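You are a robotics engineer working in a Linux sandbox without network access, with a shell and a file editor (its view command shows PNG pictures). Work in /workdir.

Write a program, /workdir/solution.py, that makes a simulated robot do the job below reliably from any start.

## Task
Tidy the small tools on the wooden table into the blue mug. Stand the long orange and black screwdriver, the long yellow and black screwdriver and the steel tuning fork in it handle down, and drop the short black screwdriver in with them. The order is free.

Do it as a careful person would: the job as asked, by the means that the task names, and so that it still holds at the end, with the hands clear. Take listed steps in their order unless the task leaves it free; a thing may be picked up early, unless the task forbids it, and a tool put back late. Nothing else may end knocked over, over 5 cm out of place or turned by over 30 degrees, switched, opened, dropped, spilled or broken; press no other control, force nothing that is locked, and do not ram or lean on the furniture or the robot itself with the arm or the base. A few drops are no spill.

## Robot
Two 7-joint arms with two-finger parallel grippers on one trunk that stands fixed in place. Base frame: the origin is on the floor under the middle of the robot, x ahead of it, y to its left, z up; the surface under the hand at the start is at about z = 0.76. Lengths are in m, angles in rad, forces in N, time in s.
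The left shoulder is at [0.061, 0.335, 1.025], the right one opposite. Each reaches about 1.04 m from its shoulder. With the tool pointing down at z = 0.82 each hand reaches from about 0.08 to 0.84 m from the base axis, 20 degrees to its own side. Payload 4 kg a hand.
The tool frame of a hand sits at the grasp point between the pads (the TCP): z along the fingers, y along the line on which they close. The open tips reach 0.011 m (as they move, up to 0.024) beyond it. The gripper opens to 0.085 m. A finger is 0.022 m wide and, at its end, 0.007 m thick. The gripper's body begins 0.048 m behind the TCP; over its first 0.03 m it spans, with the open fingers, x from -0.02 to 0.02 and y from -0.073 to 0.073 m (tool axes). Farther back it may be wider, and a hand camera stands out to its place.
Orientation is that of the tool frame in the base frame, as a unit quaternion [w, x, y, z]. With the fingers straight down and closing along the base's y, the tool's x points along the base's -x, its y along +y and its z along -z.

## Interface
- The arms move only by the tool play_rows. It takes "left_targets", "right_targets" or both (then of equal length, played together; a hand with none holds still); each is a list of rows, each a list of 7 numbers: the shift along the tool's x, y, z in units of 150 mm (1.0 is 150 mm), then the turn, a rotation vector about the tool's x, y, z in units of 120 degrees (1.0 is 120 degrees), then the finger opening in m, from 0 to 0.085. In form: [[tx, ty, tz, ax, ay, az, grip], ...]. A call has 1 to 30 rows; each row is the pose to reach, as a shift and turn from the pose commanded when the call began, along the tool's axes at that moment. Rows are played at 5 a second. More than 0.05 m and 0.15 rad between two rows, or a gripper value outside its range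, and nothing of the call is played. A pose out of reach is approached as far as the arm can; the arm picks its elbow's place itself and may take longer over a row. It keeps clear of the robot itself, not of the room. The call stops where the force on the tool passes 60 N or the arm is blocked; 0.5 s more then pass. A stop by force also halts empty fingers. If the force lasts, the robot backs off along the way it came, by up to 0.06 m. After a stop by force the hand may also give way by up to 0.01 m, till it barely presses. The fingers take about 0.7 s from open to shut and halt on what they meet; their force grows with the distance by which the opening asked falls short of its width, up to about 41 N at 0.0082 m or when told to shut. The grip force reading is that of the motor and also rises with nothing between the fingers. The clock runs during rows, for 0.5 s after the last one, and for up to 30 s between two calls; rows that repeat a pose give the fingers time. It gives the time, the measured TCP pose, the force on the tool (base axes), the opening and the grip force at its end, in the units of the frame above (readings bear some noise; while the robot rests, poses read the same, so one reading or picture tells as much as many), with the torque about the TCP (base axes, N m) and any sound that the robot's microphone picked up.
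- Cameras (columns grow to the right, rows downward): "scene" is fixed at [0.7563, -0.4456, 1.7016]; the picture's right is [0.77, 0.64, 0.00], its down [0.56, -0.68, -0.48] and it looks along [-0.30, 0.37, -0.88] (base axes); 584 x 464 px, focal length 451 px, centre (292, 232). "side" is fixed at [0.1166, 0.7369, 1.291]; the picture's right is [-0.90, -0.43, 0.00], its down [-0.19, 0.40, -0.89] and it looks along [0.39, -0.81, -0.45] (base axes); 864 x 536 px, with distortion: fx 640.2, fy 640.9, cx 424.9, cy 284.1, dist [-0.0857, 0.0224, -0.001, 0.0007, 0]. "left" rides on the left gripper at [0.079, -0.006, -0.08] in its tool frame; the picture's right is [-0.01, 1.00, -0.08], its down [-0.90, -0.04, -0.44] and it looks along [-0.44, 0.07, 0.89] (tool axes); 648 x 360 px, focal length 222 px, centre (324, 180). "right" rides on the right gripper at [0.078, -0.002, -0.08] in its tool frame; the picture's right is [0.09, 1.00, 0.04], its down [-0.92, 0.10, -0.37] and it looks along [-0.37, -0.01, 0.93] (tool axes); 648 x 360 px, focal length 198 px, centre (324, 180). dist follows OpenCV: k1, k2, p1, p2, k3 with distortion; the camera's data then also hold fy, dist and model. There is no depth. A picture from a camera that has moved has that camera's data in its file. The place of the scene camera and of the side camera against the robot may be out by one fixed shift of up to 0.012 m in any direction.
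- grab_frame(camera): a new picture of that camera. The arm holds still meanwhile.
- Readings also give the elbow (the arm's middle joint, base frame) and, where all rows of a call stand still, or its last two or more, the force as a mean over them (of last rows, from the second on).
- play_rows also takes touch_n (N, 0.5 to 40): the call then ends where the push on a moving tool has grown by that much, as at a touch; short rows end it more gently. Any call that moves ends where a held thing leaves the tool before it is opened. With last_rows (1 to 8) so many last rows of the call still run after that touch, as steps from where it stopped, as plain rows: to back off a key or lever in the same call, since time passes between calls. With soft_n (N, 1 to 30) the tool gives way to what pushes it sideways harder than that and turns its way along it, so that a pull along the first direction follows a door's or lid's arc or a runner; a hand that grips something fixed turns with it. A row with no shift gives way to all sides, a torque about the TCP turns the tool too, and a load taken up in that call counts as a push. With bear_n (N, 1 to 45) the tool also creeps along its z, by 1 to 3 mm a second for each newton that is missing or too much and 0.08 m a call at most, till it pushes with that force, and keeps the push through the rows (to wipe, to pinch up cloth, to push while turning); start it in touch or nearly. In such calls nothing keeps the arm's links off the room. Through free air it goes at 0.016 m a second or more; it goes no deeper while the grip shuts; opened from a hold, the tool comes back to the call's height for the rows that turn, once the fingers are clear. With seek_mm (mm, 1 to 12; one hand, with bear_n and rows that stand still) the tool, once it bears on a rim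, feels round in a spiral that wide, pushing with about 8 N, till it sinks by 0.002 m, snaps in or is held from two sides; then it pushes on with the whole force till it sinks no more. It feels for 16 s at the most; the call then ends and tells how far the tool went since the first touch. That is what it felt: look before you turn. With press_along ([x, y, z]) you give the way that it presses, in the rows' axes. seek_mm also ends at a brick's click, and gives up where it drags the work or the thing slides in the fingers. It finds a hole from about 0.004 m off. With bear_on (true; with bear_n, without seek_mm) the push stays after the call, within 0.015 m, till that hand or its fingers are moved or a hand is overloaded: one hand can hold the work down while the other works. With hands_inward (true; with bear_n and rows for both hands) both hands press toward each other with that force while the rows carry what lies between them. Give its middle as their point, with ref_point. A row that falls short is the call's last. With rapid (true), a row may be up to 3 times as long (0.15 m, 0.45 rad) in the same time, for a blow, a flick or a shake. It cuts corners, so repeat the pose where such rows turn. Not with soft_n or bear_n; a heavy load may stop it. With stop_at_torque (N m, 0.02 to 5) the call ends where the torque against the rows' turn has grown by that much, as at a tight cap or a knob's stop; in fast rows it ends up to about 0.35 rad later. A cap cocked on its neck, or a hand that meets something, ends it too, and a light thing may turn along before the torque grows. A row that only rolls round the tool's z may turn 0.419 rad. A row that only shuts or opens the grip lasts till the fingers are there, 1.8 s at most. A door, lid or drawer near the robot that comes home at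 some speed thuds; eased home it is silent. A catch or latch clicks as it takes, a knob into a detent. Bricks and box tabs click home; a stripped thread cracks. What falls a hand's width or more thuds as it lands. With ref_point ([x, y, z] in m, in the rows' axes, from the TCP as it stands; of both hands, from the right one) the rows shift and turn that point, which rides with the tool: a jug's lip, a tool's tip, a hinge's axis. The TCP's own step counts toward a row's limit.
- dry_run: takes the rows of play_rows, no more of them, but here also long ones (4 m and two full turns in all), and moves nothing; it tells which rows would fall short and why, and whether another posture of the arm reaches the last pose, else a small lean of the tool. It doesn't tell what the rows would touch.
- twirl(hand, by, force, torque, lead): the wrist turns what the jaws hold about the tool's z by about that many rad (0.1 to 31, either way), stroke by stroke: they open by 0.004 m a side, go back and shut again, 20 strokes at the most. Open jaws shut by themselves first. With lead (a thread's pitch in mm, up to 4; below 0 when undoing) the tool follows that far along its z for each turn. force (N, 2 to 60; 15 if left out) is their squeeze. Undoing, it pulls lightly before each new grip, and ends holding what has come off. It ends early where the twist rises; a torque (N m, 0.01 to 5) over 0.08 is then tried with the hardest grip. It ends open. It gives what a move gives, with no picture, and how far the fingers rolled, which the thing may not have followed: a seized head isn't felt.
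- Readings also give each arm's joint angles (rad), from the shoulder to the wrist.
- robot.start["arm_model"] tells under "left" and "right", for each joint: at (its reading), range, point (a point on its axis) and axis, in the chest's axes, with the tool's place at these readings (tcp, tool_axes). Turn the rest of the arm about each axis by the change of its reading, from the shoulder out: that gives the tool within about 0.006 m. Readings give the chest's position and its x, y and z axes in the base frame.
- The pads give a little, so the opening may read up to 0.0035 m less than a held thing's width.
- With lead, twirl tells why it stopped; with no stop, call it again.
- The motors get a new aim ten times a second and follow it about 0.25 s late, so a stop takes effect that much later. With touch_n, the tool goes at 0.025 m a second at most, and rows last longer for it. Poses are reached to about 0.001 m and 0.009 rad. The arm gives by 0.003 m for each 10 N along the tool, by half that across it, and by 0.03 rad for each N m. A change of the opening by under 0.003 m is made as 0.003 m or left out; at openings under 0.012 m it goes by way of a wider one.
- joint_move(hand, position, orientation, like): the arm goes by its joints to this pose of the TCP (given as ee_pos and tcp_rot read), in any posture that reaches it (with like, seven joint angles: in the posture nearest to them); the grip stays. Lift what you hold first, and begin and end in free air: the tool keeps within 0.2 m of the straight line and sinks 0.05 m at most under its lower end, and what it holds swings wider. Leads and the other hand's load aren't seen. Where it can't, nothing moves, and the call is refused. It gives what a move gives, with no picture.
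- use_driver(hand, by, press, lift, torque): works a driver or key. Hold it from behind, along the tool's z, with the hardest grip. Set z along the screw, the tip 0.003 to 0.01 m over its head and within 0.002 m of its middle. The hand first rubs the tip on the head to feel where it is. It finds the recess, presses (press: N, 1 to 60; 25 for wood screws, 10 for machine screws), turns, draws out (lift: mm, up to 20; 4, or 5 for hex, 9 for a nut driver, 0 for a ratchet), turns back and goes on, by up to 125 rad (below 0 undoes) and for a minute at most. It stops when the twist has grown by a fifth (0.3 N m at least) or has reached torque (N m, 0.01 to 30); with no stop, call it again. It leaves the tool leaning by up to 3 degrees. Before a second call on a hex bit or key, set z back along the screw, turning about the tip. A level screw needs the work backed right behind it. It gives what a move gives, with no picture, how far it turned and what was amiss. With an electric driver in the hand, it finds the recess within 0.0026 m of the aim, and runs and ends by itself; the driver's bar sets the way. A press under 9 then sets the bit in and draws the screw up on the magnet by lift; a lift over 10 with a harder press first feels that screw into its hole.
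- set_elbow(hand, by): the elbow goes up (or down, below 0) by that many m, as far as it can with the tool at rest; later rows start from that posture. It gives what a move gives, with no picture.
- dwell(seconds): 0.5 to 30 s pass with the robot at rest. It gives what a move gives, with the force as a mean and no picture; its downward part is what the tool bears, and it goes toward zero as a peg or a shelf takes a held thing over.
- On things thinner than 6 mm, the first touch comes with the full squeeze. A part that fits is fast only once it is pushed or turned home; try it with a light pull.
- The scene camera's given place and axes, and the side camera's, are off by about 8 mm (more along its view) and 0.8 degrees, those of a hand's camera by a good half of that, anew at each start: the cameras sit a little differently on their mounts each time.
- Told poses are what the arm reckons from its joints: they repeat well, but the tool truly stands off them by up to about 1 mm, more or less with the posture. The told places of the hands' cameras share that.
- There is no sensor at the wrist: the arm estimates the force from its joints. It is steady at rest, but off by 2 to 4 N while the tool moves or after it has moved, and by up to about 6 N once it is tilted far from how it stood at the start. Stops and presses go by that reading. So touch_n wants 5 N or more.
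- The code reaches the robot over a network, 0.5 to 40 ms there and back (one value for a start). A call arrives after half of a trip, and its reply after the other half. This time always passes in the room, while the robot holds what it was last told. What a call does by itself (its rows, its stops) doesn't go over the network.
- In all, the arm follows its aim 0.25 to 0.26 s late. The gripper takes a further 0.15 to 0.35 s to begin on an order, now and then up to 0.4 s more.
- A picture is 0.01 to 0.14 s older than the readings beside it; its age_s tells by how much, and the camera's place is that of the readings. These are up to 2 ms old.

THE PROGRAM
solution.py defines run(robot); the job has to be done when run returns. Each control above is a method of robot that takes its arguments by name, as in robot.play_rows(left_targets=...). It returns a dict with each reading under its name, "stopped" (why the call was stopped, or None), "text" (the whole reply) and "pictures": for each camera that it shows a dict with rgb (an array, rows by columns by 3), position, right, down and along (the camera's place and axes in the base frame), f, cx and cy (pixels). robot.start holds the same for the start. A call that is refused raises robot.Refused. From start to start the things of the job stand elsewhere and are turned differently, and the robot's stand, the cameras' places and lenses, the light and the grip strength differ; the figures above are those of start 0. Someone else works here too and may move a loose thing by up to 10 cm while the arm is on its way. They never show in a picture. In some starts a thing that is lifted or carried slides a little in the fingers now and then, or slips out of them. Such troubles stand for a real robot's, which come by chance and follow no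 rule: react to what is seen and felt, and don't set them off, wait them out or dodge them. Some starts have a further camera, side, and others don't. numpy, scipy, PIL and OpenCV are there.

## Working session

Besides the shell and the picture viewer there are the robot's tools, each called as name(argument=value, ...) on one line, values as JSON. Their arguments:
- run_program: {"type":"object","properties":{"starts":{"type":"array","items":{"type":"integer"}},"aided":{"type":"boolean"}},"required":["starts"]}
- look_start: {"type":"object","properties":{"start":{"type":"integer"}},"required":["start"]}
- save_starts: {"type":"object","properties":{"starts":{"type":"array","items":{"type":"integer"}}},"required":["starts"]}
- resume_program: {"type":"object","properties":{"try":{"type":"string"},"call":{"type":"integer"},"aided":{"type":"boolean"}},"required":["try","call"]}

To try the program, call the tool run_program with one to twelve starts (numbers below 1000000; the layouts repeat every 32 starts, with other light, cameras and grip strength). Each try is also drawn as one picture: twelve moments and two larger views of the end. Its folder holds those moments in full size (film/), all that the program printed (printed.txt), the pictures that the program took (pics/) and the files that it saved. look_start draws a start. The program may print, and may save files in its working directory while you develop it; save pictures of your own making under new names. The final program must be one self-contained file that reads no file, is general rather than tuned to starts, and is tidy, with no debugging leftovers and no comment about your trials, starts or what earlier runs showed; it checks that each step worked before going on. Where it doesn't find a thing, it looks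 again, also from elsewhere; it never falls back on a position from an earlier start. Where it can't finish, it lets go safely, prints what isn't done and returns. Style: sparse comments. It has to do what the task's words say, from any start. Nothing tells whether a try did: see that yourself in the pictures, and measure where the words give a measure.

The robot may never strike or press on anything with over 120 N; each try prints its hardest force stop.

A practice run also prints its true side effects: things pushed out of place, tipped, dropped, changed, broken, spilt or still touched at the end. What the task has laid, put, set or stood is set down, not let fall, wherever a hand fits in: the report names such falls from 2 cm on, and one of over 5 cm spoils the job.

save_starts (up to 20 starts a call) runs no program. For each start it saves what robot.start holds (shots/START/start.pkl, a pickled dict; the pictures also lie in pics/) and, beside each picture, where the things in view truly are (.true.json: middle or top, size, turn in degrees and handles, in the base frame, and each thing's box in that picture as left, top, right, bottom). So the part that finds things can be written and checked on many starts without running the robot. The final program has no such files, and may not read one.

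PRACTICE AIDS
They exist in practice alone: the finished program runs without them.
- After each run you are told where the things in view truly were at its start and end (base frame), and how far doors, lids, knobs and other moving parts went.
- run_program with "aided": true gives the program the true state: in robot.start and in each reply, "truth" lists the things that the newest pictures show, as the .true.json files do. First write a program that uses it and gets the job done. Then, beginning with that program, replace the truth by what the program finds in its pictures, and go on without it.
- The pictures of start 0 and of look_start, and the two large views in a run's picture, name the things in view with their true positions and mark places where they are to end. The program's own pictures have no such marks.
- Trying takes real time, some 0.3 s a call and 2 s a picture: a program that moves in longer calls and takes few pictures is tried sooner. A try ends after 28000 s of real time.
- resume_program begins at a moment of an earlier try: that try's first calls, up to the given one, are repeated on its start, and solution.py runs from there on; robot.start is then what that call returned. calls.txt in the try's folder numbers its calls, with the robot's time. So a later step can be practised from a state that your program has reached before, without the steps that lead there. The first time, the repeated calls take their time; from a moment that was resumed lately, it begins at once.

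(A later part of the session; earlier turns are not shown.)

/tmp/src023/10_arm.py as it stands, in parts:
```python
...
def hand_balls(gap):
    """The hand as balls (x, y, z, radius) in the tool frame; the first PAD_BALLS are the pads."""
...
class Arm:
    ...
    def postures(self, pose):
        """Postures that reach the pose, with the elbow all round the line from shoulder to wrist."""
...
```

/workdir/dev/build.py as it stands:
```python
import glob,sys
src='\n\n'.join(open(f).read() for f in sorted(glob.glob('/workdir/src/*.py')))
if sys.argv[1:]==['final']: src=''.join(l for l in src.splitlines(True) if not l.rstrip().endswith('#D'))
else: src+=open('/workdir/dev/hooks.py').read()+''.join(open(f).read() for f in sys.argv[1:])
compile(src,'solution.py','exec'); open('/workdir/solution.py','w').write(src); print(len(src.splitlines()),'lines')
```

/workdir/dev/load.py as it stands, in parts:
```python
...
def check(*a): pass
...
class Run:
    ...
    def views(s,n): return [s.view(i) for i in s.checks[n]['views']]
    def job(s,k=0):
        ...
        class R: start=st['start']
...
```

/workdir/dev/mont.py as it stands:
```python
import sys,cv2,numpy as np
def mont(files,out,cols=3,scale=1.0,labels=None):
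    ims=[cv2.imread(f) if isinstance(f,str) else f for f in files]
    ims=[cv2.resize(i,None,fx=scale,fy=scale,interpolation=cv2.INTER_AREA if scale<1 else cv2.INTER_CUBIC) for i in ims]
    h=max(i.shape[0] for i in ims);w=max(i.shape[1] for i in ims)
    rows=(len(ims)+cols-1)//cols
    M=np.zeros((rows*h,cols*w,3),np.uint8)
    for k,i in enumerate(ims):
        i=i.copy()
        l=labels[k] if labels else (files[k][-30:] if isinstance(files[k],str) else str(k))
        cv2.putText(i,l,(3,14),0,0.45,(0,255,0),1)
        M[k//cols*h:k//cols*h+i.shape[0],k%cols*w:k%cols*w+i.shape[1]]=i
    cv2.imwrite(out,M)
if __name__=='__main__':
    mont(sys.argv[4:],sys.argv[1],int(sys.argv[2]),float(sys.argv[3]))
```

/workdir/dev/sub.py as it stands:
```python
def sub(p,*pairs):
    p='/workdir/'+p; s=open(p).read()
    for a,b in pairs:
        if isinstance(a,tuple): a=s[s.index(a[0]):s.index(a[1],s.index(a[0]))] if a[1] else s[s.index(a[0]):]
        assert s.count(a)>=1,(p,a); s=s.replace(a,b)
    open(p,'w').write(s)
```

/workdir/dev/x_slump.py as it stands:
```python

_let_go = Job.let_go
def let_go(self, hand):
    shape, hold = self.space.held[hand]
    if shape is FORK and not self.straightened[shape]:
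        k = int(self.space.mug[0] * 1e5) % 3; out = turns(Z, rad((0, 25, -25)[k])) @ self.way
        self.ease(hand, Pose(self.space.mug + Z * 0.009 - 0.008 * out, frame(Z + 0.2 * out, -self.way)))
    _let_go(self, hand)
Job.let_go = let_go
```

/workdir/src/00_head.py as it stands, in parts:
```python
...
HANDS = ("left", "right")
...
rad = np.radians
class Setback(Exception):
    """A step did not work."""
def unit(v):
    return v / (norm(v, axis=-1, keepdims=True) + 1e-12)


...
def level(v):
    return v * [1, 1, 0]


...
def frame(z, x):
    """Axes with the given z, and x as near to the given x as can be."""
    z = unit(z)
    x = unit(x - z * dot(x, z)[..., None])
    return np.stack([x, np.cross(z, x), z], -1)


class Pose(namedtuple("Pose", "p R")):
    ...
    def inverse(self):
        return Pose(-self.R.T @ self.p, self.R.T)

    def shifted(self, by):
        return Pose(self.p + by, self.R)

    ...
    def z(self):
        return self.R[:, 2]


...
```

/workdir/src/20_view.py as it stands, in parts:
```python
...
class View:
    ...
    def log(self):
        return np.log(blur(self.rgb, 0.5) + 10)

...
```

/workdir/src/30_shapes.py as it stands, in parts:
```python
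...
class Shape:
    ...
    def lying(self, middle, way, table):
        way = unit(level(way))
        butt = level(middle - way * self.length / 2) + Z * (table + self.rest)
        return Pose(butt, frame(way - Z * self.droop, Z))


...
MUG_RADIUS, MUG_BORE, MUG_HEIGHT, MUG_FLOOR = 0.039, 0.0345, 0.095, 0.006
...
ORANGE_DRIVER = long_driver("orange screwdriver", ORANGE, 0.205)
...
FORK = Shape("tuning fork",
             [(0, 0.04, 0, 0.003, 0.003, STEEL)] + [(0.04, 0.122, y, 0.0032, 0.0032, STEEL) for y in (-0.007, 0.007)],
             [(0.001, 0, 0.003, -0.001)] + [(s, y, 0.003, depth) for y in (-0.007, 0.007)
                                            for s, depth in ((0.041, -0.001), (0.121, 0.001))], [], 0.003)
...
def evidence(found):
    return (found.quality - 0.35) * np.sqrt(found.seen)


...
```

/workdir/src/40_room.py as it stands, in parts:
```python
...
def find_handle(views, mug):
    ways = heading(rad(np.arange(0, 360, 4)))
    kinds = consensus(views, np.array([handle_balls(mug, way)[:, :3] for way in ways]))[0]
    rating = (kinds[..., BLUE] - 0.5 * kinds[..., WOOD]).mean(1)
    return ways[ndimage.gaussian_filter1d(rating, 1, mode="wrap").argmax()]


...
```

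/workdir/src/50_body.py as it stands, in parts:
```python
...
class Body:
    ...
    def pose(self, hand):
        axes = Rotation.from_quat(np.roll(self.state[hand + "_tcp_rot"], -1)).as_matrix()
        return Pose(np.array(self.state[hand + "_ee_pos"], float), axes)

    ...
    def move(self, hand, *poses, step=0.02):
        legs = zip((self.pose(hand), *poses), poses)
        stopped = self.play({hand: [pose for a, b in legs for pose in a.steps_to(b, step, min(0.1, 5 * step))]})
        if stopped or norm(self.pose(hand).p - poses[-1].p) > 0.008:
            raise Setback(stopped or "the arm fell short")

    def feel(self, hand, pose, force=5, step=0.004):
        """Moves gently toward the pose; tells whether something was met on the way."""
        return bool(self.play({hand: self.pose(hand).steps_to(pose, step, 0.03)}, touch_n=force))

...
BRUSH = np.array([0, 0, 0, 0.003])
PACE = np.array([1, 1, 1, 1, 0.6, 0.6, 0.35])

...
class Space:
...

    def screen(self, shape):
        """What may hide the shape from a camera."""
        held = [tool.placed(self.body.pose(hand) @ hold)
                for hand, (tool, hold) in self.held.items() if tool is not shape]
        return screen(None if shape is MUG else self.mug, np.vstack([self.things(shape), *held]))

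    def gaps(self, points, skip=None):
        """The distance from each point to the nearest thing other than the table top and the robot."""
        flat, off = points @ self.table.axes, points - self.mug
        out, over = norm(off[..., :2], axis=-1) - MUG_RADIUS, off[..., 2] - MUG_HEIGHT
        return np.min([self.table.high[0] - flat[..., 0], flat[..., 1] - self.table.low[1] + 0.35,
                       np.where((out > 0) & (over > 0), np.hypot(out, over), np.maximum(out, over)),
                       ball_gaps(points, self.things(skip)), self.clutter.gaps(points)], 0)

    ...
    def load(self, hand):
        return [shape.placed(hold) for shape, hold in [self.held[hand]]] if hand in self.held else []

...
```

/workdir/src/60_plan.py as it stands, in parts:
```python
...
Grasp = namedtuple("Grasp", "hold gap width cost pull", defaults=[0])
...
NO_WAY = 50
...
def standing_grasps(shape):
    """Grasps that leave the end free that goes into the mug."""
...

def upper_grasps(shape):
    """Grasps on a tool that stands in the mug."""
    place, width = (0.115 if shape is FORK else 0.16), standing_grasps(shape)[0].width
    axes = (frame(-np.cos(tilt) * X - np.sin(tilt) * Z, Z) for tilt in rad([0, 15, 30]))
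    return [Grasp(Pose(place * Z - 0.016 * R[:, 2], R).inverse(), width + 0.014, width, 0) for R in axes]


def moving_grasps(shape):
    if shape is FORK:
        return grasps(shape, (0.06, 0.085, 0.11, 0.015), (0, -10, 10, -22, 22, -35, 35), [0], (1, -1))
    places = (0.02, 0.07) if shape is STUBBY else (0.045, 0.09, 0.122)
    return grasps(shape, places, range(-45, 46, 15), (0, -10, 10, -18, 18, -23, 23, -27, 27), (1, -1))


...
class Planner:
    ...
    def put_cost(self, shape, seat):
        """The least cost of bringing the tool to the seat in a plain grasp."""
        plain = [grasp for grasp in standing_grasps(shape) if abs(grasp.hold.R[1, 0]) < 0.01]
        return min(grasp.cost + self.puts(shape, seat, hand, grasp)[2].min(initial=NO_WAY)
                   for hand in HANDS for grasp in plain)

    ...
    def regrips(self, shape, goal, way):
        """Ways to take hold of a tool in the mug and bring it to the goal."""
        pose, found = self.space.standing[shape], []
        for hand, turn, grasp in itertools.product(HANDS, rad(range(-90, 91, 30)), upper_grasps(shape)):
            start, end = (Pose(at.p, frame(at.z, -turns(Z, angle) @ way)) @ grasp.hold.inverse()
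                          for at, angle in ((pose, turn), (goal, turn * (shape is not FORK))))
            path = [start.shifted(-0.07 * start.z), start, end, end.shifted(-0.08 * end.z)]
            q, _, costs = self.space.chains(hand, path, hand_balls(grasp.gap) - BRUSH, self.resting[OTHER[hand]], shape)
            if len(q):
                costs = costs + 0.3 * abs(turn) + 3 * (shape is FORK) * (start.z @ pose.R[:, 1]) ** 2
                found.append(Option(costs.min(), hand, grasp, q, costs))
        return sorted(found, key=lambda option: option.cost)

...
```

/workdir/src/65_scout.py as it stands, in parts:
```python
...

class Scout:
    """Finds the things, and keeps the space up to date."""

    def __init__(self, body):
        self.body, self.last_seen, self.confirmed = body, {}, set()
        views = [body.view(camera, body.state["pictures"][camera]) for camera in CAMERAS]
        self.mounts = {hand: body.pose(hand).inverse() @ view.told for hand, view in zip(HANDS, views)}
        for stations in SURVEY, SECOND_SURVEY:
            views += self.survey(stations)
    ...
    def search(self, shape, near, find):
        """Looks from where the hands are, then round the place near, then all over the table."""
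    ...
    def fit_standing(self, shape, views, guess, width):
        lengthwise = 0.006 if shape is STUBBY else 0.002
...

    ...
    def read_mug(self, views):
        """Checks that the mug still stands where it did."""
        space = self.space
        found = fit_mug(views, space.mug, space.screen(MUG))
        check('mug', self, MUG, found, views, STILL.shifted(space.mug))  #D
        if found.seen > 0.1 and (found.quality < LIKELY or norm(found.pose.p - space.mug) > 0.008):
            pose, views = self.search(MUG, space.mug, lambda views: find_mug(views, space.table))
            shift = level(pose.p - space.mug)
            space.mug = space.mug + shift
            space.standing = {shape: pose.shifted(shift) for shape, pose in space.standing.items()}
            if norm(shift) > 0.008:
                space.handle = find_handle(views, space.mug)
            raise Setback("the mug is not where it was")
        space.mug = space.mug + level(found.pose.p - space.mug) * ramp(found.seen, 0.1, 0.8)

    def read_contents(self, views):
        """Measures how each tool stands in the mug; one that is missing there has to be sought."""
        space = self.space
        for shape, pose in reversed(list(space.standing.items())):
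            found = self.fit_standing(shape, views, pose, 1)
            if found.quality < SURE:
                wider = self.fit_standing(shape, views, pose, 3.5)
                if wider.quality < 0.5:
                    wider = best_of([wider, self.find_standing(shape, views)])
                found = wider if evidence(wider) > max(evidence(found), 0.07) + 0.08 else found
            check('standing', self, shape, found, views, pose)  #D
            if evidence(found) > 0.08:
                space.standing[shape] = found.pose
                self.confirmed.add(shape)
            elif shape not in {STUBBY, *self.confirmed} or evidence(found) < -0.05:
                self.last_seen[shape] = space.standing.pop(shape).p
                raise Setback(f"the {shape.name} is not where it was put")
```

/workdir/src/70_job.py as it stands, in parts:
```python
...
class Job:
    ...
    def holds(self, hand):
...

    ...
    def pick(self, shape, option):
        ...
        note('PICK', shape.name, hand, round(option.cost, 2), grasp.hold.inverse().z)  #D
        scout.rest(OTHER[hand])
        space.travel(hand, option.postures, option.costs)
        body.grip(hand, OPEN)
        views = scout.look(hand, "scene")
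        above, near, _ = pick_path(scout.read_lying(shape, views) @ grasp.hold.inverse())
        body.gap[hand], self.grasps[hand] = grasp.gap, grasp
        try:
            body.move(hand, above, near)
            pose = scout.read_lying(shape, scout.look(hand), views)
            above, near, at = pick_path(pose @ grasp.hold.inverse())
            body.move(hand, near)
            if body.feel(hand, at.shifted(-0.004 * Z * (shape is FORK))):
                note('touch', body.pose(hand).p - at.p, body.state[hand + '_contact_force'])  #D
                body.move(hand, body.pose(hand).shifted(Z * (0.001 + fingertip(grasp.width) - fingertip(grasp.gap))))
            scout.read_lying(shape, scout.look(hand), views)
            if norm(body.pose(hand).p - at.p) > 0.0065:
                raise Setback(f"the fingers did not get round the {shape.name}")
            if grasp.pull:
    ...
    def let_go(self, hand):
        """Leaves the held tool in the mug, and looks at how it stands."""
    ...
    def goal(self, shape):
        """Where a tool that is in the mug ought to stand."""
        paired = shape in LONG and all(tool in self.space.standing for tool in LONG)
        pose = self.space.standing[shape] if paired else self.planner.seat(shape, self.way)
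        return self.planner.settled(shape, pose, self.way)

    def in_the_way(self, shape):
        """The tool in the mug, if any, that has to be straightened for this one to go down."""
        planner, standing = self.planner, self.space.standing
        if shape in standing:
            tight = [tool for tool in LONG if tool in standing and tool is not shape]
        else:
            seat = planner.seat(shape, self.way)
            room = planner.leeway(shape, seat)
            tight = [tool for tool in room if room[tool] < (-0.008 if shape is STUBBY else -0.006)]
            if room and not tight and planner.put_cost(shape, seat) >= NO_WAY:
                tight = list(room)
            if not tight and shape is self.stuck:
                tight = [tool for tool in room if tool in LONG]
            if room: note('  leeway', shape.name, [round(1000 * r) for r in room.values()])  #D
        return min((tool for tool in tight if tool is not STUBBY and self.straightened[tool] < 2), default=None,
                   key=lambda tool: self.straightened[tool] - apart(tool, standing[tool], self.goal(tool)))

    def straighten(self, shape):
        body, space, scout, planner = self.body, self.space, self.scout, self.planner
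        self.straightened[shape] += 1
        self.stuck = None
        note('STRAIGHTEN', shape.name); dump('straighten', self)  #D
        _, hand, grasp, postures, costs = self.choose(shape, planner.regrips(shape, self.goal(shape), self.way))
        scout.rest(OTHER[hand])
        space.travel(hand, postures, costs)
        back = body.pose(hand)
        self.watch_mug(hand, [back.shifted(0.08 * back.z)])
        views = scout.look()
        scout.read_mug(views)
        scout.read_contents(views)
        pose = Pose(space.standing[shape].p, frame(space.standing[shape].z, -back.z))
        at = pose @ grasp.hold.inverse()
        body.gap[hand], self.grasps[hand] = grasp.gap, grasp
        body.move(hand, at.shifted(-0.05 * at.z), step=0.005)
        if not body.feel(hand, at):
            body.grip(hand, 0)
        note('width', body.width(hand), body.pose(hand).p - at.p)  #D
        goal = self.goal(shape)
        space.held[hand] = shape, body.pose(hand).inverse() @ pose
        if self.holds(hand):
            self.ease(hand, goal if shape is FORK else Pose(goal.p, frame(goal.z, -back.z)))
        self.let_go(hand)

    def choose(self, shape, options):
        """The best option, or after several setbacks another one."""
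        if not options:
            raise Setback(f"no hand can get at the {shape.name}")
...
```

```bash
cd /workdir && python3 - <<'E'
import glob,re
out=[]
for f in sorted(glob.glob('runs/0[23]*/log.txt')):
    L=open(f).read().split('\n')
    T=[l for l in L if 'TRUE mug' in l and 'tuni' in l]
    if not T: continue
    t=[int(re.search(r'tuni \[[^\]]*\] (\d+)',l).group(1)) for l in T]
    q=[re.search(r'q (\S+)',l).group(1) for l in L if 'standing tuning' in l][:1]
    print(f[5:-8],t[:8],q)
E
cat dev/load.py; cat src/10_arm.py | sed -n 1,45p
```

```text
020_start0 [82, 82, 82, 82, 82, 82, 82, 82] ['0.66']
020_start13 [82, 81, 81, 81, 81, 81] ['0.66']
020_start2 [81, 81, 81, 81, 81, 81, 81, 81] ['0.70']
021_start1 [85, 83, 83, 83, 83, 83, 83, 83] ['0.71']
021_start3 [81, 80, 80, 80, 82, 82, 82, 82] ['0.78']
021_start4 [81, 80, 81, 81, 81, 81, 81, 81] ['0.70']
021_start5 [81, 81, 81, 81, 81, 81] ['0.72']
022_start6 [83, 81, 81, 81, 81, 81, 81, 81] ['0.79']
022_start9 [82, 80, 81, 81, 81, 81, 81, 81] ['0.71']
023_start10 [82, 81, 81, 81, 89, 101] ['0.70']
023_start11 [83, 82, 83, 83, 82, 82, 82, 82] ['0.79']
023_start14 [84, 81, 81, 81, 81, 81, 81, 81] ['0.69']
023_start15 [83, 81, 81, 81, 82, 82, 82, 82] ['0.71']
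023_start16 [81, 80, 80, 80, 80, 80, 80, 80] ['0.70']
023_start18 [80, 80, 81, 81, 76, 77, 77, 77] ['0.64']
023_start19 [82, 81, 81, 81, 81, 81, 81, 81] ['0.82']
023_start5 [81, 80, 81, 81, 84, 86, 86, 84] ['0.68']
023_start7 [82, 80, 81, 81, 81, 81, 81, 81] ['0.70']
023_start8 [82, 80, 81, 81, 81, 81, 81, 81] ['0.77']
024_start10 [82, 81, 81, 81, 81, 81, 81, 81] ['0.71']
024_start12 [82, 81, 81, 81, 81, 81, 81, 81] ['0.77']
024_start17 [82, 81, 81, 81, 81, 81, 81, 81] ['0.67']
024_start18 [81, 81, 81, 81, 82, 82, 82, 82] ['0.68']
024_start32 [82, 80, 81, 81, 79, 81, 81, 81] ['0.69']
024_start33 [83, 82, 81, 82, 82, 82, 82, 82] ['0.69']
024_start34 [81, 80, 82, 82, 82, 82, 82, 82] ['0.72']
024_start35 [81, 80, 80, 80, 80, 80, 80, 80] ['0.72']
024_start38 [82, 79, 81, 81, 81, 81, 81, 81] ['0.76']
024_start41 [83, 81, 80, 81, 80, 80, 80, 80] ['0.65']
024_start45 [82, 80, 81, 81, 80, 80, 80, 80] ['0.61']
024_start8 [82, 81, 81, 81, 81, 81, 81, 81] ['0.79']
025_start40 [83, 80, 80, 81, 80, 81, 81, 81] ['0.74']
025_start49 [82, 81, 82, 82, 85, 87, 87, 87] ['0.65']
025_start65 [82, 82, 83, 83, 83, 83, 83, 82] ['0.72']
025_start77 [82, 81, 81, 81, 79, 79, 79, 79] ['0.56']
027_start30 [82, 79, 81, 81, 79, 80, 80, 80] ['0.67']
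028_start23 [82, 80] ['0.59']
028_start26 [82, 80] ['0.76']
028_start32 [98, 100] ['0.71']
029_start52 [83, 83, 83, 83, 82, 83, 83, 83] ['0.60']
029_start53 [80, 80, 80, 80, 80, 80, 80, 80] ['0.66']
029_start54 [82, 80, 80, 80, 80, 80, 80, 80] ['0.77']
029_start55 [82, 81, 81, 81, 81, 81, 81, 81] ['0.68']
029_start56 [82, 80, 81, 81, 81, 81, 81, 81] ['0.81']
029_start57 [79, 79, 80, 80, 81, 81, 81, 81] ['0.64']
029_start58 [82, 81, 82, 82, 82, 82, 82, 82] ['0.66']
029_start59 [83, 82, 82, 82, 82, 82, 82, 82] ['0.71']
029_start60 [80, 80, 83, 83, 82, 82, 82, 82] ['0.64']
029_start61 [81, 80, 81, 81, 81, 81, 81, 81] ['0.75']
029_start62 [83, 81, 81, 81, 82, 82, 82, 82] ['0.73']
029_start63 [81, 81, 80, 81, 78, 81, 78, 90] ['0.62']
030_start58 [82, 82] ['0.70']
031_start62 [82, 82] ['0.72']
032_start62 [82, 82] ['0.74']
036_start323 [79, 55, 55, 55, 86, 88, 59, 59] ['0.67']
036_start38 [78, 55, 90, 89, 90, 92, 92, 92] ['0.65']
036_start53 [80, 55, 55, 55, 55, 55, 81, 81] ['0.55']
036_start59 [80, 55, 55, 55, 52, 55, 73, 72] ['0.73']
037_start323 [79, 55, 59, 58, 73, 60, 61, 61] ['0.67']
037_start38 [78, 55, 59, 59, 58, 58, 60, 60] ['0.65']
037_start53 [80, 55, 82, 82, 82, 82, 57, 62] ['0.53']
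037_start59 [80, 55, 65, 71, 78, 78, 78, 78] ['0.56']
import glob,pickle,sys,time
def source(upto='99'):
    return '\n\n'.join(open(f).read() for f in sorted(glob.glob('/workdir/src/*.py')) if f.split('/')[-1][:2]<=upto)
for _f in sorted(glob.glob('/workdir/src/*.py')): exec(compile(open(_f).read(),_f,'exec'),globals())
np.set_printoptions(precision=3,suppress=True,linewidth=200)
sys.path.insert(0,'/workdir/dev')
from mont import mont
def chest_of(st): return Pose(np.array(st['chest position']),rot(rotvec(np.array(st['chest axes']).T)))
RUNS=(1,2,3,5,6,7,9,12,13,14,16,19)
def qmat(q): return Rotation.from_quat(np.roll(q,-1)).as_matrix()
def survey_views(n):
    import os
    d=f'/workdir/runs/016_start{n}'
    st=pickle.load(open(d+'/start.pkl','rb')); S=pickle.load(open(d+'/shots.pkl','rb'))
    arms={h:Arm(st['arm_model'][h],chest_of(st)) for h in HANDS}; q={h:np.array([st[h+'_joint angles']]) for h in HANDS}
    s=None
    def balls():
        b=[arms[h].balls(q[h],hand_balls(.085)) for h in HANDS]
        if s:
            for x,h in zip(b,HANDS): x[0][0][:-ARM_BALLS]=Pose(*s['pose'][h])(hand_balls(.085)[:,:3])
        return np.vstack([np.c_[x[0][0],x[1]] for x in b]),STILL
    V=[View(c,p,*balls()) for c,p in st['pictures'].items() if c!='side']
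    for s in S:
        for h in HANDS:
            for P in arms[h].pose(q[h][0]).steps_to(Pose(*s['pose'][h]),.03,.1): q[h]=arms[h].follow(q[h],P)[0]
        if s['cam']!='side': V.append(View(s['cam'],s['pic'],*balls()))
    f=f'/tmp/cal{n}.pkl'
    if not os.path.exists(f): pickle.dump({k:tuple(v) for k,v in calibrate(V).items()},open(f,'wb'))
    cal=pickle.load(open(f,'rb'))
    for v in V: v.correct(Pose(*cal[v.camera]))
    wood={c:np.median(np.vstack([v.wood_samples() for v in V if v.camera==c]),0) for c in cal}
    for v in V: v.sort_colours(wood[v.camera])
    return V,S[-1]['truth'],st
TN=dict(orange='cross screwdriver',yellow='flat screwdriver',short='stubby screwdriver',fork='tuning fork')
def true_line(T,k):
    t=T[TN[k]]; a=heading(rad(t['yaw'])); return np.array(t['centre'])-a*t['size'][0]/2,a
def true_mug(T):
    t=T['mug']; c=np.array(t['centre'])-0.019*heading(rad(t['yaw'])); c[2]=t['foot_top_z'][0]; return c

PAL=np.array([[60,90,60],[255,0,255],[110,110,110],[0,100,255],[0,255,255],[255,60,0]],np.float32)
def showk(k): return np.clip(k@PAL,0,255).astype(np.uint8)

def draw(v,items,centre,half=60,zoom=3):
    c=v.project(centre[None])[0]; o=c-half
    im=cv2.warpAffine((255*(v.rgb[...,::-1]/255.)**.65).astype(np.uint8),np.array([[zoom,0,-o[0]*zoom],[0,zoom,-o[1]*zoom]],float),(int(2*half*zoom),)*2,flags=cv2.INTER_CUBIC)
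    for sh,P,col in items:
        pts=P(sh.outline(P.inverse()(v.pose.p))[0])
        for u in (v.project(pts)-o)*zoom:
            if abs(u).max()<5000: cv2.circle(im,(int(round(u[0])),int(round(u[1]))),1,col,-1)
    return im
np.set_printoptions(legacy='1.25')

def note(*a): print(*a)
def check(*a): pass
def report(*a): pass
def dump(*a): pass
def unpickle_all(p):
    out=[]
    try:
        with open(p,'rb') as f:
            while True: out.append(pickle.load(f))
    except (EOFError,FileNotFoundError): return out
SH={s.name:s for s in (*TOOLS,MUG)}
TRUE={'orange screwdriver': 'cross screwdriver', 'yellow screwdriver': 'flat screwdriver', 'short screwdriver': 'stubby screwdriver', 'tuning fork': 'tuning fork', 'mug': 'mug'}
class Run:
    def __init__(s,name):
        s.d='/workdir/runs/'+name
        s.raw={v[0]:v for v in unpickle_all(s.d+'/views.pkl')}; s.states=unpickle_all(s.d+'/states.pkl'); s.checks={c['n']:c for c in unpickle_all(s.d+'/checks.pkl')}
    def view(s,ident):
        _,cam,meta,png,balls=s.raw[ident]; st=s.states[0]
        v=View(cam,dict(meta,rgb=cv2.imdecode(png,1)),balls,Pose(*st['offsets'][cam])); v.sort_colours(st['woods'][cam]); v.ident=ident; return v
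    def survey(s): return [s.view(i) for i in s.raw if int(i.split('_')[0])<=s.states[0]['calls']]
    def views(s,n): return [s.view(i) for i in s.checks[n]['views']]
    def job(s,k=0):
        st=s.states[k]
        class R: start=st['start']
        j=Job.__new__(Job); b=j.body=Body(R); sc=j.scout=Scout.__new__(Scout); sc.body=b; sc.last_seen={}; sc.confirmed=set(TOOLS); j.steps,j.setbacks,j.straightened=Counter(),Counter(),Counter(); b.state=st['state']; b.offsets={k:Pose(*v) for k,v in st['offsets'].items()}; b.woods=st['woods']; b.gap=st['gap']
        sc.mounts={k:Pose(*v) for k,v in st['mounts'].items()}
        t=Table.__new__(Table); t.__dict__.update(st['table']); sp=j.space=Space(b,t,st['mug'],st['handle'])
        sp.lying={SH[k]:Pose(*v) for k,v in st['lying'].items()}; sp.standing={SH[k]:Pose(*v) for k,v in st['standing'].items()}; sp.held={h:(SH[k],Pose(*v)) for h,(k,v) in st['held'].items()}
        c=sp.clutter=Clutter.__new__(Clutter); c.room=ndimage.distance_transform_edt(~np.unpackbits(st['solid'],axis=2)[...,:45].astype(bool),.01); c.cells=st['corner'][None,None,None]
        sc.space=sp; sc.planner=j.planner=Planner(sp); j.way=st['way']; j.stuck=None; return j
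    def show(s,ns,half=None,zoom=None,cols=6,out='/tmp/m.png'):
        ims=[]
        for n in ns:
            c=s.checks[n]; sh=SH[c['shape']]; P=Pose(*c['found'][0])
            for v in s.views(n):
                h=half or max(20,.62*max(sh.length,.13)*v.f[0]/norm(v.pose.p-sh.middle(P)))
                im=cv2.resize(draw(v,[(sh,P,(0,255,0))],sh.middle(P),h,130/h),(260,260))
                cv2.putText(im,f"#{n} {v.ident} {c['found'][1]:.2f}",(2,12),0,.45,(0,255,255)); ims.append(im)
        grid(ims,cols,out)
def grid(ims,cols,out='/tmp/m.png'):
    cols=min(cols,len(ims)); H=max(i.shape[0] for i in ims); W=max(i.shape[1] for i in ims); o=np.zeros((H*-(-len(ims)//cols),W*cols,3),np.uint8)
    for k,i in enumerate(ims): o[k//cols*H:,k%cols*W:][:i.shape[0],:i.shape[1]]=i
    cv2.imwrite(out,o)
# ---------------------------------------------------------------- the robot's shape


def fingertip(gap):
    """How far the fingertips reach beyond the TCP at this opening."""
    return np.sqrt(0.057 ** 2 - (gap / 2 - 0.0055) ** 2) - 0.033


def hand_balls(gap):
    """The hand as balls (x, y, z, radius) in the tool frame; the first PAD_BALLS are the pads."""
    tip, half = fingertip(gap), gap / 2
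    pad = [(x, half + 0.0035, tip - 0.004, 0.004) for x in (-0.007, 0, 0.007)]
    pad += [(x, half + r - 0.001, tip - back, r) for x in (-0.005, 0.005)
            for back, r in ((0.011, 0.006), (0.02, 0.007), (0.03, 0.008))]
    knuckle = 0.05 + 0.15 * gap
    links = [(x, y, z, r) for x in (-0.007, 0.007) for y, z, r in (
        (half + 0.014, tip - 0.045, 0.011), (half + 0.02, tip - 0.058, 0.013),
        ((half + 0.024 + knuckle) / 2, tip / 2 - 0.065, 0.014), (knuckle, -0.073, 0.014),
        (half / 2 + 0.01, tip / 2 - 0.064, 0.015), (0.034, -0.088, 0.018))]
    both = [(x, s * y, z, r) for part in (pad, links) for s in (1, -1) for x, y, z, r in part]
    body = [(0, 0, -0.1, 0.038), (0, 0, -0.135, 0.042), (0, 0, -0.175, 0.048), (0, 0, -0.22, 0.048),
            (0, 0, -0.265, 0.052), (0, 0, -0.31, 0.062), (0.05, 0, -0.12, 0.016), (0.08, 0, -0.099, 0.026)]
    body += [(-0.036, y, z, 0.024) for y in (-0.012, 0.012) for z in (-0.095, -0.12)]
    body += [(x, y, -0.088, 0.02) for x in (-0.016, 0.016) for y in (-0.012, 0.012)]
    body += [(0.064, y, -0.158, 0.023) for y in (-0.029, 0, 0.029)]
    return np.array(both + body)


PAD_BALLS = 18


def turns(axis, angles):
    cross = np.cross(np.eye(3), axis)
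    a = np.asarray(angles, float)[..., None, None]
    return np.eye(3) + np.sin(a) * cross + (1 - np.cos(a)) * (cross @ cross)


def joint_step(J, miss):
    step = J @ np.linalg.solve(J.transpose(0, 2, 1) @ J + 1e-4 * np.eye(J.shape[2]), miss[..., None])
    return np.clip(step[..., 0], -0.2, 0.2)


class Arm:
    """Kinematics for many postures at once."""
```

```bash
cd /workdir && cat > dev/t_slump.py <<'E'
exec(open('/workdir/dev/load.py').read())
import os
from multiprocessing import Pool
def slumped(mug,pose):
    out=unit(level(pose(0.1*Z)-mug))
    return Pose(mug+Z*(MUG_FLOOR+0.002)-0.029*out,frame(Z+0.69*out,-out))
def one(name):
    r=Run(name); ns=[n for n,c in r.checks.items() if c['tag']=='standing' and c['shape']==FORK.name and len(c['standing'])==1][:2]
    o=name
    for n in ns:
        c=r.checks[n]; j=r.job(0); sp=j.space; sp.mug=c['mug']; sp.standing={}; sp.held={}; sp.lying={}
        V=r.views(n); g=Pose(*c['guess'])
        a=j.scout.fit_standing(FORK,V,g,1); b=j.scout.fit_standing(FORK,V,slumped(sp.mug,a.pose),2)
        o+=' | %.2f %.2f (%.2f %.2f) tilt %2.0f %2.0f ev %+.2f'%(a.quality,b.quality,a.seen,b.seen,np.degrees(np.arccos(a.pose.z[2])),np.degrees(np.arccos(b.pose.z[2])),evidence(b)-evidence(a))
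    return o
names=[os.path.basename(d) for d in sorted(glob.glob('/workdir/runs/0[23]*')) if os.path.exists(d+'/views.pkl') and d.split('/')[-1][:3]>='024']
with Pool(4) as p:
    for o in p.imap(one,names): print(o)
E
nproc; python3 dev/t_slump.py
```

```text
2
024_start10 | 0.71 0.58 (1.25 1.08) tilt  8 30 ev -0.16 | 0.70 0.58 (0.52 0.39) tilt  6 36 ev -0.11
024_start12 | 0.78 0.68 (1.30 1.12) tilt  6 29 ev -0.14 | 0.66 0.59 (0.84 0.69) tilt  6 28 ev -0.09
024_start17 | 0.67 0.55 (1.05 0.96) tilt  5 30 ev -0.13 | 0.64 0.50 (0.51 0.55) tilt  5 32 ev -0.10
024_start18 | 0.68 0.56 (1.39 1.32) tilt  8 22 ev -0.15 | 0.71 0.52 (0.53 0.34) tilt  9 32 ev -0.16
024_start32 | 0.68 0.62 (1.14 0.99) tilt  5 31 ev -0.09 | 0.62 0.54 (0.42 0.38) tilt  7 29 ev -0.06
024_start33 | 0.63 0.48 (1.33 1.18) tilt  8 32 ev -0.17 | 0.75 0.47 (0.76 0.68) tilt  8 31 ev -0.24
024_start34 | 0.72 0.57 (1.18 1.02) tilt 10 33 ev -0.18 | 0.77 0.55 (0.56 0.52) tilt  6 28 ev -0.17
024_start35 | 0.73 0.70 (1.19 1.02) tilt  7 30 ev -0.06 | 0.41 0.43 (0.32 0.28) tilt  7 30 ev +0.01
024_start38 | 0.76 0.63 (1.04 0.89) tilt  5 28 ev -0.15 | 0.62 0.49 (0.52 0.45) tilt  6 29 ev -0.10
024_start41 | 0.65 0.54 (1.11 1.05) tilt  6 33 ev -0.12 | 0.64 0.50 (0.59 0.46) tilt  5 33 ev -0.12
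024_start45 | 0.61 0.58 (1.08 0.95) tilt  5 30 ev -0.05 | 0.48 0.52 (0.47 0.54) tilt  3 23 ev +0.04
024_start8 | 0.78 0.62 (1.27 1.10) tilt  8 32 ev -0.20 | 0.66 0.51 (0.61 0.44) tilt  8 37 ev -0.14
025_start40 | 0.74 0.61 (1.09 0.88) tilt  7 27 ev -0.16 | 0.72 0.61 (0.59 0.53) tilt  6 27 ev -0.09
025_start49 | 0.65 0.55 (1.09 0.97) tilt  6 31 ev -0.11 | 0.63 0.44 (0.66 0.58) tilt  8 31 ev -0.16
025_start65 | 0.72 0.56 (1.41 1.19) tilt  5 31 ev -0.21 | 0.73 0.58 (0.68 0.64) tilt 10 23 ev -0.14
025_start77 | 0.56 0.55 (1.29 1.18) tilt  6 28 ev -0.03 | 0.68 0.48 (0.80 0.72) tilt  9 29 ev -0.18
027_start30 | 0.68 0.57 (1.14 0.96) tilt  9 33 ev -0.14 | 0.61 0.60 (0.44 0.36) tilt  7 29 ev -0.02
028_start23 | 0.59 0.49 (1.28 1.16) tilt  9 32 ev -0.12
028_start26 | 0.75 0.62 (1.48 1.23) tilt  4 32 ev -0.20
028_start32 | 0.71 0.62 (1.12 0.97) tilt  6 30 ev -0.12
029_start52 | 0.60 0.51 (1.36 1.19) tilt  5 31 ev -0.12 | 0.54 0.56 (0.72 0.43) tilt  5 33 ev -0.03
029_start53 | 0.66 0.56 (1.09 0.93) tilt  8 34 ev -0.11 | 0.68 0.53 (0.56 0.54) tilt  3 30 ev -0.12
029_start54 | 0.77 0.59 (1.23 0.99) tilt  9 35 ev -0.23 | 0.56 0.51 (0.50 0.50) tilt  8 25 ev -0.03
029_start55 | 0.69 0.58 (1.12 0.98) tilt  8 29 ev -0.13 | 0.69 0.64 (0.56 0.41) tilt  5 30 ev -0.07
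029_start56 | 0.81 0.76 (1.05 1.01) tilt  8 23 ev -0.06 | 0.74 0.78 (0.29 0.30) tilt  9 28 ev +0.03
029_start57 | 0.64 0.55 (1.36 1.14) tilt  7 30 ev -0.12 | 0.58 0.58 (0.74 0.68) tilt  7 24 ev -0.02
029_start58 | 0.66 0.55 (1.14 0.99) tilt  4 29 ev -0.13 | 0.85 0.56 (0.38 0.36) tilt  6 31 ev -0.18
029_start59 | 0.70 0.58 (1.26 1.11) tilt  6 31 ev -0.16 | 0.66 0.47 (0.61 0.59) tilt  7 30 ev -0.15
029_start60 | 0.65 0.55 (1.03 0.86) tilt  8 31 ev -0.12 | 0.64 0.52 (0.53 0.54) tilt 10 24 ev -0.09
029_start61 | 0.74 0.60 (1.30 1.06) tilt  8 31 ev -0.19 | 0.63 0.51 (0.47 0.48) tilt  4 30 ev -0.08
029_start62 | 0.78 0.58 (1.03 0.92) tilt 10 29 ev -0.21 | 0.70 0.57 (0.50 0.51) tilt  7 23 ev -0.09
029_start63 | 0.69 0.52 (1.36 1.24) tilt  8 30 ev -0.20 | 0.71 0.54 (0.83 0.75) tilt  7 30 ev -0.17
030_start58
031_start62
032_start62
036_start323 | 0.66 0.83 (0.87 0.73) tilt 12 28 ev +0.12 | 0.44 0.72 (0.36 0.31) tilt 11 31 ev +0.15
036_start38 | 0.65 0.94 (0.92 0.76) tilt 10 32 ev +0.23 | 0.56 0.85 (0.48 0.43) tilt 13 32 ev +0.18
036_start53 | 0.51 0.77 (1.08 0.91) tilt  9 35 ev +0.23 | 0.49 0.72 (0.37 0.29) tilt 14 37 ev +0.11
036_start59 | 0.43 0.74 (1.19 0.92) tilt 12 34 ev +0.29 | 0.70 0.76 (1.38 1.38) tilt 33 31 ev +0.07
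037_start323 | 0.67 0.85 (0.85 0.73) tilt 11 27 ev +0.14 | 0.47 0.75 (0.51 0.47) tilt 13 31 ev +0.19
037_start38 | 0.64 0.94 (0.93 0.75) tilt  9 32 ev +0.23 | 0.52 0.88 (0.49 0.43) tilt  7 33 ev +0.23
037_start53 | 0.56 0.71 (0.96 0.84) tilt  8 28 ev +0.13 | 0.40 0.69 (0.63 0.61) tilt  5 30 ev +0.23
037_start59 | 0.56 0.82 (1.20 1.00) tilt 12 33 ev +0.24 | 0.33 0.79 (0.63 0.56) tilt 12 34 ev +0.35
```

```bash
cd /workdir && python3 - <<'E'
exec(open('dev/sub.py').read())
sub('src/50_body.py',
('''    def screen(self, shape):
        """What may hide''','''    def slumped(self):
        """Whether the fork, alone in the mug, has slid down to lie across it."""
        return list(self.standing) == [FORK] and self.standing[FORK].z[2] < np.cos(rad(22))

    def screen(self, shape):
        """What may hide'''),
('''off[..., 2] - MUG_HEIGHT
        return np.min([self.table.high''','''off[..., 2] - MUG_HEIGHT
        if self.slumped():
            out = np.maximum(out, MUG_BORE - MUG_RADIUS - out)
        return np.min([self.table.high'''))
sub('src/60_plan.py',
(('def upper_grasps(shape):','def moving_grasps'),
'''def upper_grasps(shape, slumped):
    """Grasps on a tool that stands in the mug; a slumped one has to be taken below the rim."""
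    place, width = (0.068 if slumped else 0.115 if shape is FORK else 0.16), standing_grasps(shape)[0].width
    axes = (frame(-np.cos(tilt) * X - np.sin(tilt) * Z, Z) for tilt in rad([28, 36, 44] if slumped else [0, 15, 30]))
    gap = width + (0.009 if slumped else 0.014)
    return [Grasp(Pose(place * Z - 0.016 * R[:, 2], R).inverse(), gap, width, 0) for R in axes]


'''),
('''        pose, found = self.space.standing[shape], []
        for hand, turn, grasp in itertools.product(HANDS, rad(range(-90, 91, 30)), upper_grasps(shape)):
''','''        pose, choices, found = self.space.standing[shape], upper_grasps(shape, self.space.slumped()), []
        for hand, turn, grasp in itertools.product(HANDS, rad(range(-90, 91, 30)), choices):
'''))
sub('src/65_scout.py',
('''                space.handle = find_handle(views, space.mug)
            raise''','''                space.handle = find_handle(views, space.mug)
            self.read_contents(views)
            raise'''),
('''            check('standing', self''','''            if list(space.standing) == [FORK]:
                out = unit(level(found.pose(0.1 * Z) - space.mug))
                across = Pose(space.mug + 0.008 * Z - 0.029 * out, frame(Z + 0.69 * out, -out))
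                across = self.fit_standing(shape, views, across, 2)
                found = across if evidence(across) > max(evidence(found), 0.07) + 0.08 else found
            check('standing', self'''))
sub('src/70_job.py',
('''        try:
            body.move(hand, above, near)
''','''        body.move(hand, above)
        if body.feel(hand, near, 12, 0.005):
            body.move(hand, above, step=0.012)
            raise Setback(f"something is in the way over the {shape.name}")
        try:
'''),
('''        """Where a tool that is in the mug ought to stand."""
''','''        """Where a tool that is in the mug ought to be brought."""
        if self.space.slumped():
            return self.space.standing[shape].shifted(0.11 * Z)
'''),
('''if room and not tight and planner.put_cost(shape, seat) >= NO_WAY:''','''if room and not tight and (self.space.slumped() or planner.put_cost(shape, seat) >= NO_WAY):'''),
('''    def straighten(self, shape):
''','''    def straighten(self, shape):
        """Stands a tool in the mug better, or takes it out again if it has slumped."""
'''),
('''frame(goal.z, -back.z)))
        self.let_go(hand)
''','''frame(goal.z, -back.z)))
        if self.holds(hand) and space.slumped():
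            del space.standing[shape]
        else:
            self.let_go(hand)
'''))
E
cat > dev/t_slump2.py <<'E'
exec(open('/workdir/dev/load.py').read())
for name in '037_start323 037_start38 037_start53 037_start59'.split():
    r=Run(name); n=[n for n,c in r.checks.items() if c['tag']=='standing' and c['shape']==FORK.name and len(c['standing'])==1][0]
    c=r.checks[n]; j=r.job(0); sp=j.space; sp.mug=c['mug']; sp.standing={FORK:Pose(*c['guess'])}; sp.held={}; del sp.lying[FORK]
    j.scout.read_contents(r.views(n)); P=sp.standing[FORK]; W=frame(Z,j.way)
    print(name,sp.slumped(),(P.p-sp.mug)@W,P.z@W,P.R[:,1]@W,j.in_the_way(ORANGE_DRIVER).name)
    for o in j.planner.regrips(FORK,j.goal(FORK),j.way)[:5]:
        H=j.body.arms[o.hand].pose(o.postures[0]); print('  ',o.hand,round(o.cost,2),H.z@W,o.grasp.hold.inverse().z)
E
python3 dev/t_slump2.py
```

```text
  leeway orange screwdriver [1]
037_start323 True [-0.015  0.008  0.005] [ 0.413 -0.17   0.895] [-0.18  -0.978 -0.102] tuning fork
  leeway orange screwdriver [0]
037_start38 True [-0.023 -0.001  0.006] [0.525 0.012 0.851] [-0.003 -1.     0.015] tuning fork
  leeway orange screwdriver [1]
037_start53 True [-0.017 -0.001  0.006] [0.452 0.063 0.89 ] [-0.124 -0.983  0.133] tuning fork
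  leeway orange screwdriver [0]
037_start59 True [-0.025  0.001  0.007] [0.544 0.006 0.839] [ 0.008 -1.     0.002] tuning fork
```

```bash
cd /workdir && python3 - <<'E'
exec(open('dev/sub.py').read())
sub('src/65_scout.py',
(("                out = unit(level(found.pose(0.1","            check('standing'"),
'''                across = self.fit_standing(shape, views, slump(found.pose, space.mug), 2)
                if evidence(across) > max(evidence(found), 0.07) + 0.08 or found.pose.z[2] < SLUMP:
                    found = across._replace(pose=slump(across.pose, space.mug))
'''),
('''class Scout:''','''def slump(pose, mug):
    """The fork's pose once its foot has slid right across the mug's floor."""
    out = unit(level(pose(0.11 * Z) - mug))
    return Pose(mug + 0.009 * Z - 0.03 * out, frame(Z + 0.69 * out, -out))


class Scout:'''))
sub('src/50_body.py',("< np.cos(rad(22))","< SLUMP"),("PACE = np","SLUMP = np.cos(rad(24))\nPACE = np"))
E
cat >> dev/t_slump2.py <<'E'
    for g in upper_grasps(FORK,True):
        H=Pose(P.p,frame(P.z,-j.way))@g.hold.inverse(); b=hand_balls(g.gap)-BRUSH; d=sp.gaps(H(b[:,:3]),FORK)-b[:,3]; print('    ',d.min().round(4),b[d.argmin()],(H(b[d.argmin(),:3])-sp.mug)@W)
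E
python3 dev/t_slump2.py
```

```text
  leeway orange screwdriver [0]
037_start323 True [-0.028  0.01   0.009] [ 0.534 -0.193  0.823] [-0.34 -0.94  0.  ] tuning fork
     -0.0076 [ 0.007  0.029 -0.022  0.008] [-0.005 -0.039  0.094]
     -0.0075 [ 0.007  0.029 -0.022  0.008] [ 0.001 -0.039  0.095]
     -0.0074 [-0.007  0.029 -0.022  0.008] [-0.008 -0.039  0.092]
  leeway orange screwdriver [0]
037_start38 True [-0.03  -0.     0.009] [0.568 0.005 0.823] [ 0.009 -1.    -0.   ] tuning fork
     -0.0061 [-0.007 -0.029 -0.022  0.008] [-0.015  0.029  0.095]
     -0.0032 [-0.007 -0.029 -0.022  0.008] [-0.011  0.029  0.098]
     -0.0007 [-0.007 -0.029 -0.022  0.008] [-0.006  0.029  0.1  ]
  leeway orange screwdriver [0]
037_start53 True [-0.03  -0.005  0.009] [0.559 0.099 0.823] [ 0.175 -0.985 -0.   ] tuning fork
     -0.01 [-0.007 -0.029 -0.022  0.008] [-0.015  0.034  0.091]
     -0.0086 [-0.007 -0.029 -0.022  0.008] [-0.011  0.034  0.094]
     -0.0063 [-0.007 -0.029 -0.022  0.008] [-0.006  0.034  0.097]
  leeway orange screwdriver [0]
037_start59 True [-0.03  -0.001  0.009] [0.568 0.021 0.823] [ 0.037 -0.999 -0.   ] tuning fork
     -0.0068 [-0.007 -0.029 -0.022  0.008] [-0.015  0.03   0.095]
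     -0.0042 [-0.007 -0.029 -0.022  0.008] [-0.011  0.03   0.098]
     -0.0017 [-0.007 -0.029 -0.022  0.008] [-0.006  0.03   0.1  ]
```

```bash
cd /workdir && python3 - <<'E'
exec(open('dev/sub.py').read())
sub('src/60_plan.py',
("0.068 if slumped","0.076 if slumped"),("[28, 36, 44]","[30, 38, 46]"),
('''        for hand, turn, grasp in itertools.product(HANDS, rad(range(-90, 91, 30)), choices):
''','''        way = unit(level(pose.z)) if self.space.slumped() else way
        for hand, turn, grasp in itertools.product(HANDS, rad(range(-90, 91, 30)), choices):
'''))
sub('dev/t_slump2.py',("H=Pose(P.p,frame(P.z,-j.way))@","H=P@"))
E
python3 dev/t_slump2.py
```

```text
  leeway orange screwdriver [0]
037_start323 True [-0.028  0.01   0.009] [ 0.534 -0.193  0.823] [-0.34 -0.94  0.  ] tuning fork
   left 1.12 [ 0.281 -0.102 -0.954] [-0.788 -0.    -0.616]
   right 1.12 [ 0.281 -0.102 -0.954] [-0.788 -0.    -0.616]
   right 1.18 [ 0.153 -0.056 -0.987] [-0.695 -0.    -0.719]
   left 1.18 [ 0.153 -0.056 -0.987] [-0.695 -0.    -0.719]
   left 1.8 [ 0.403 -0.146 -0.903] [-0.866 -0.    -0.5  ]
     0.0008 [-0.007  0.029 -0.022  0.008] [-0.019 -0.024  0.103]
     0.0038 [-0.007  0.029 -0.022  0.008] [-0.014 -0.025  0.105]
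     0.0035 [ 0.005  0.022 -0.007  0.005] [ 0.006 -0.025  0.095]
  leeway orange screwdriver [0]
037_start38 True [-0.03  -0.     0.009] [0.568 0.005 0.823] [ 0.009 -1.    -0.   ] tuning fork
   left 1.12 [ 0.299  0.003 -0.954] [-0.788 -0.    -0.616]
   right 1.12 [ 0.299  0.003 -0.954] [-0.788 -0.    -0.616]
   left 1.18 [ 0.163  0.001 -0.987] [-0.695 -0.    -0.719]
   left 1.8 [ 0.429  0.004 -0.903] [-0.866 -0.    -0.5  ]
   right 1.8 [ 0.429  0.004 -0.903] [-0.866 -0.    -0.5  ]
     0.0008 [-0.007  0.029 -0.022  0.008] [-0.009 -0.029  0.103]
     0.0038 [-0.007  0.029 -0.022  0.008] [-0.005 -0.029  0.105]
     0.0035 [ 0.005  0.022 -0.007  0.005] [ 0.015 -0.022  0.095]
  leeway orange screwdriver [0]
037_start53 True [-0.03  -0.005  0.009] [0.559 0.099 0.823] [ 0.175 -0.985 -0.   ] tuning fork
   left 1.87 [ 0.422  0.075 -0.903] [-0.866 -0.    -0.5  ]
     0.0008 [-0.007  0.029 -0.022  0.008] [-0.004 -0.03   0.103]
     0.0038 [-0.007 -0.029 -0.022  0.008] [-0.01   0.027  0.105]
     0.0035 [ 0.005 -0.022 -0.007  0.005] [0.01  0.024 0.095]
  leeway orange screwdriver [0]
037_start59 True [-0.03  -0.001  0.009] [0.568 0.021 0.823] [ 0.037 -0.999 -0.   ] tuning fork
   right 1.12 [ 0.299  0.011 -0.954] [-0.788 -0.    -0.616]
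   left 1.12 [ 0.299  0.011 -0.954] [-0.788 -0.    -0.616]
   right 1.18 [ 0.163  0.006 -0.987] [-0.695 -0.    -0.719]
   left 1.21 [ 0.163  0.006 -0.987] [-0.695 -0.    -0.719]
   right 1.8 [ 0.429  0.016 -0.903] [-0.866 -0.    -0.5  ]
     0.0008 [-0.007  0.029 -0.022  0.008] [-0.008 -0.029  0.103]
     0.0038 [-0.007  0.029 -0.022  0.008] [-0.004 -0.029  0.105]
     0.0035 [ 0.005  0.022 -0.007  0.005] [ 0.015 -0.021  0.095]
```

```bash
cd /workdir && python3 dev/build.py dev/x_slump.py
```

```text
1948 lines
```

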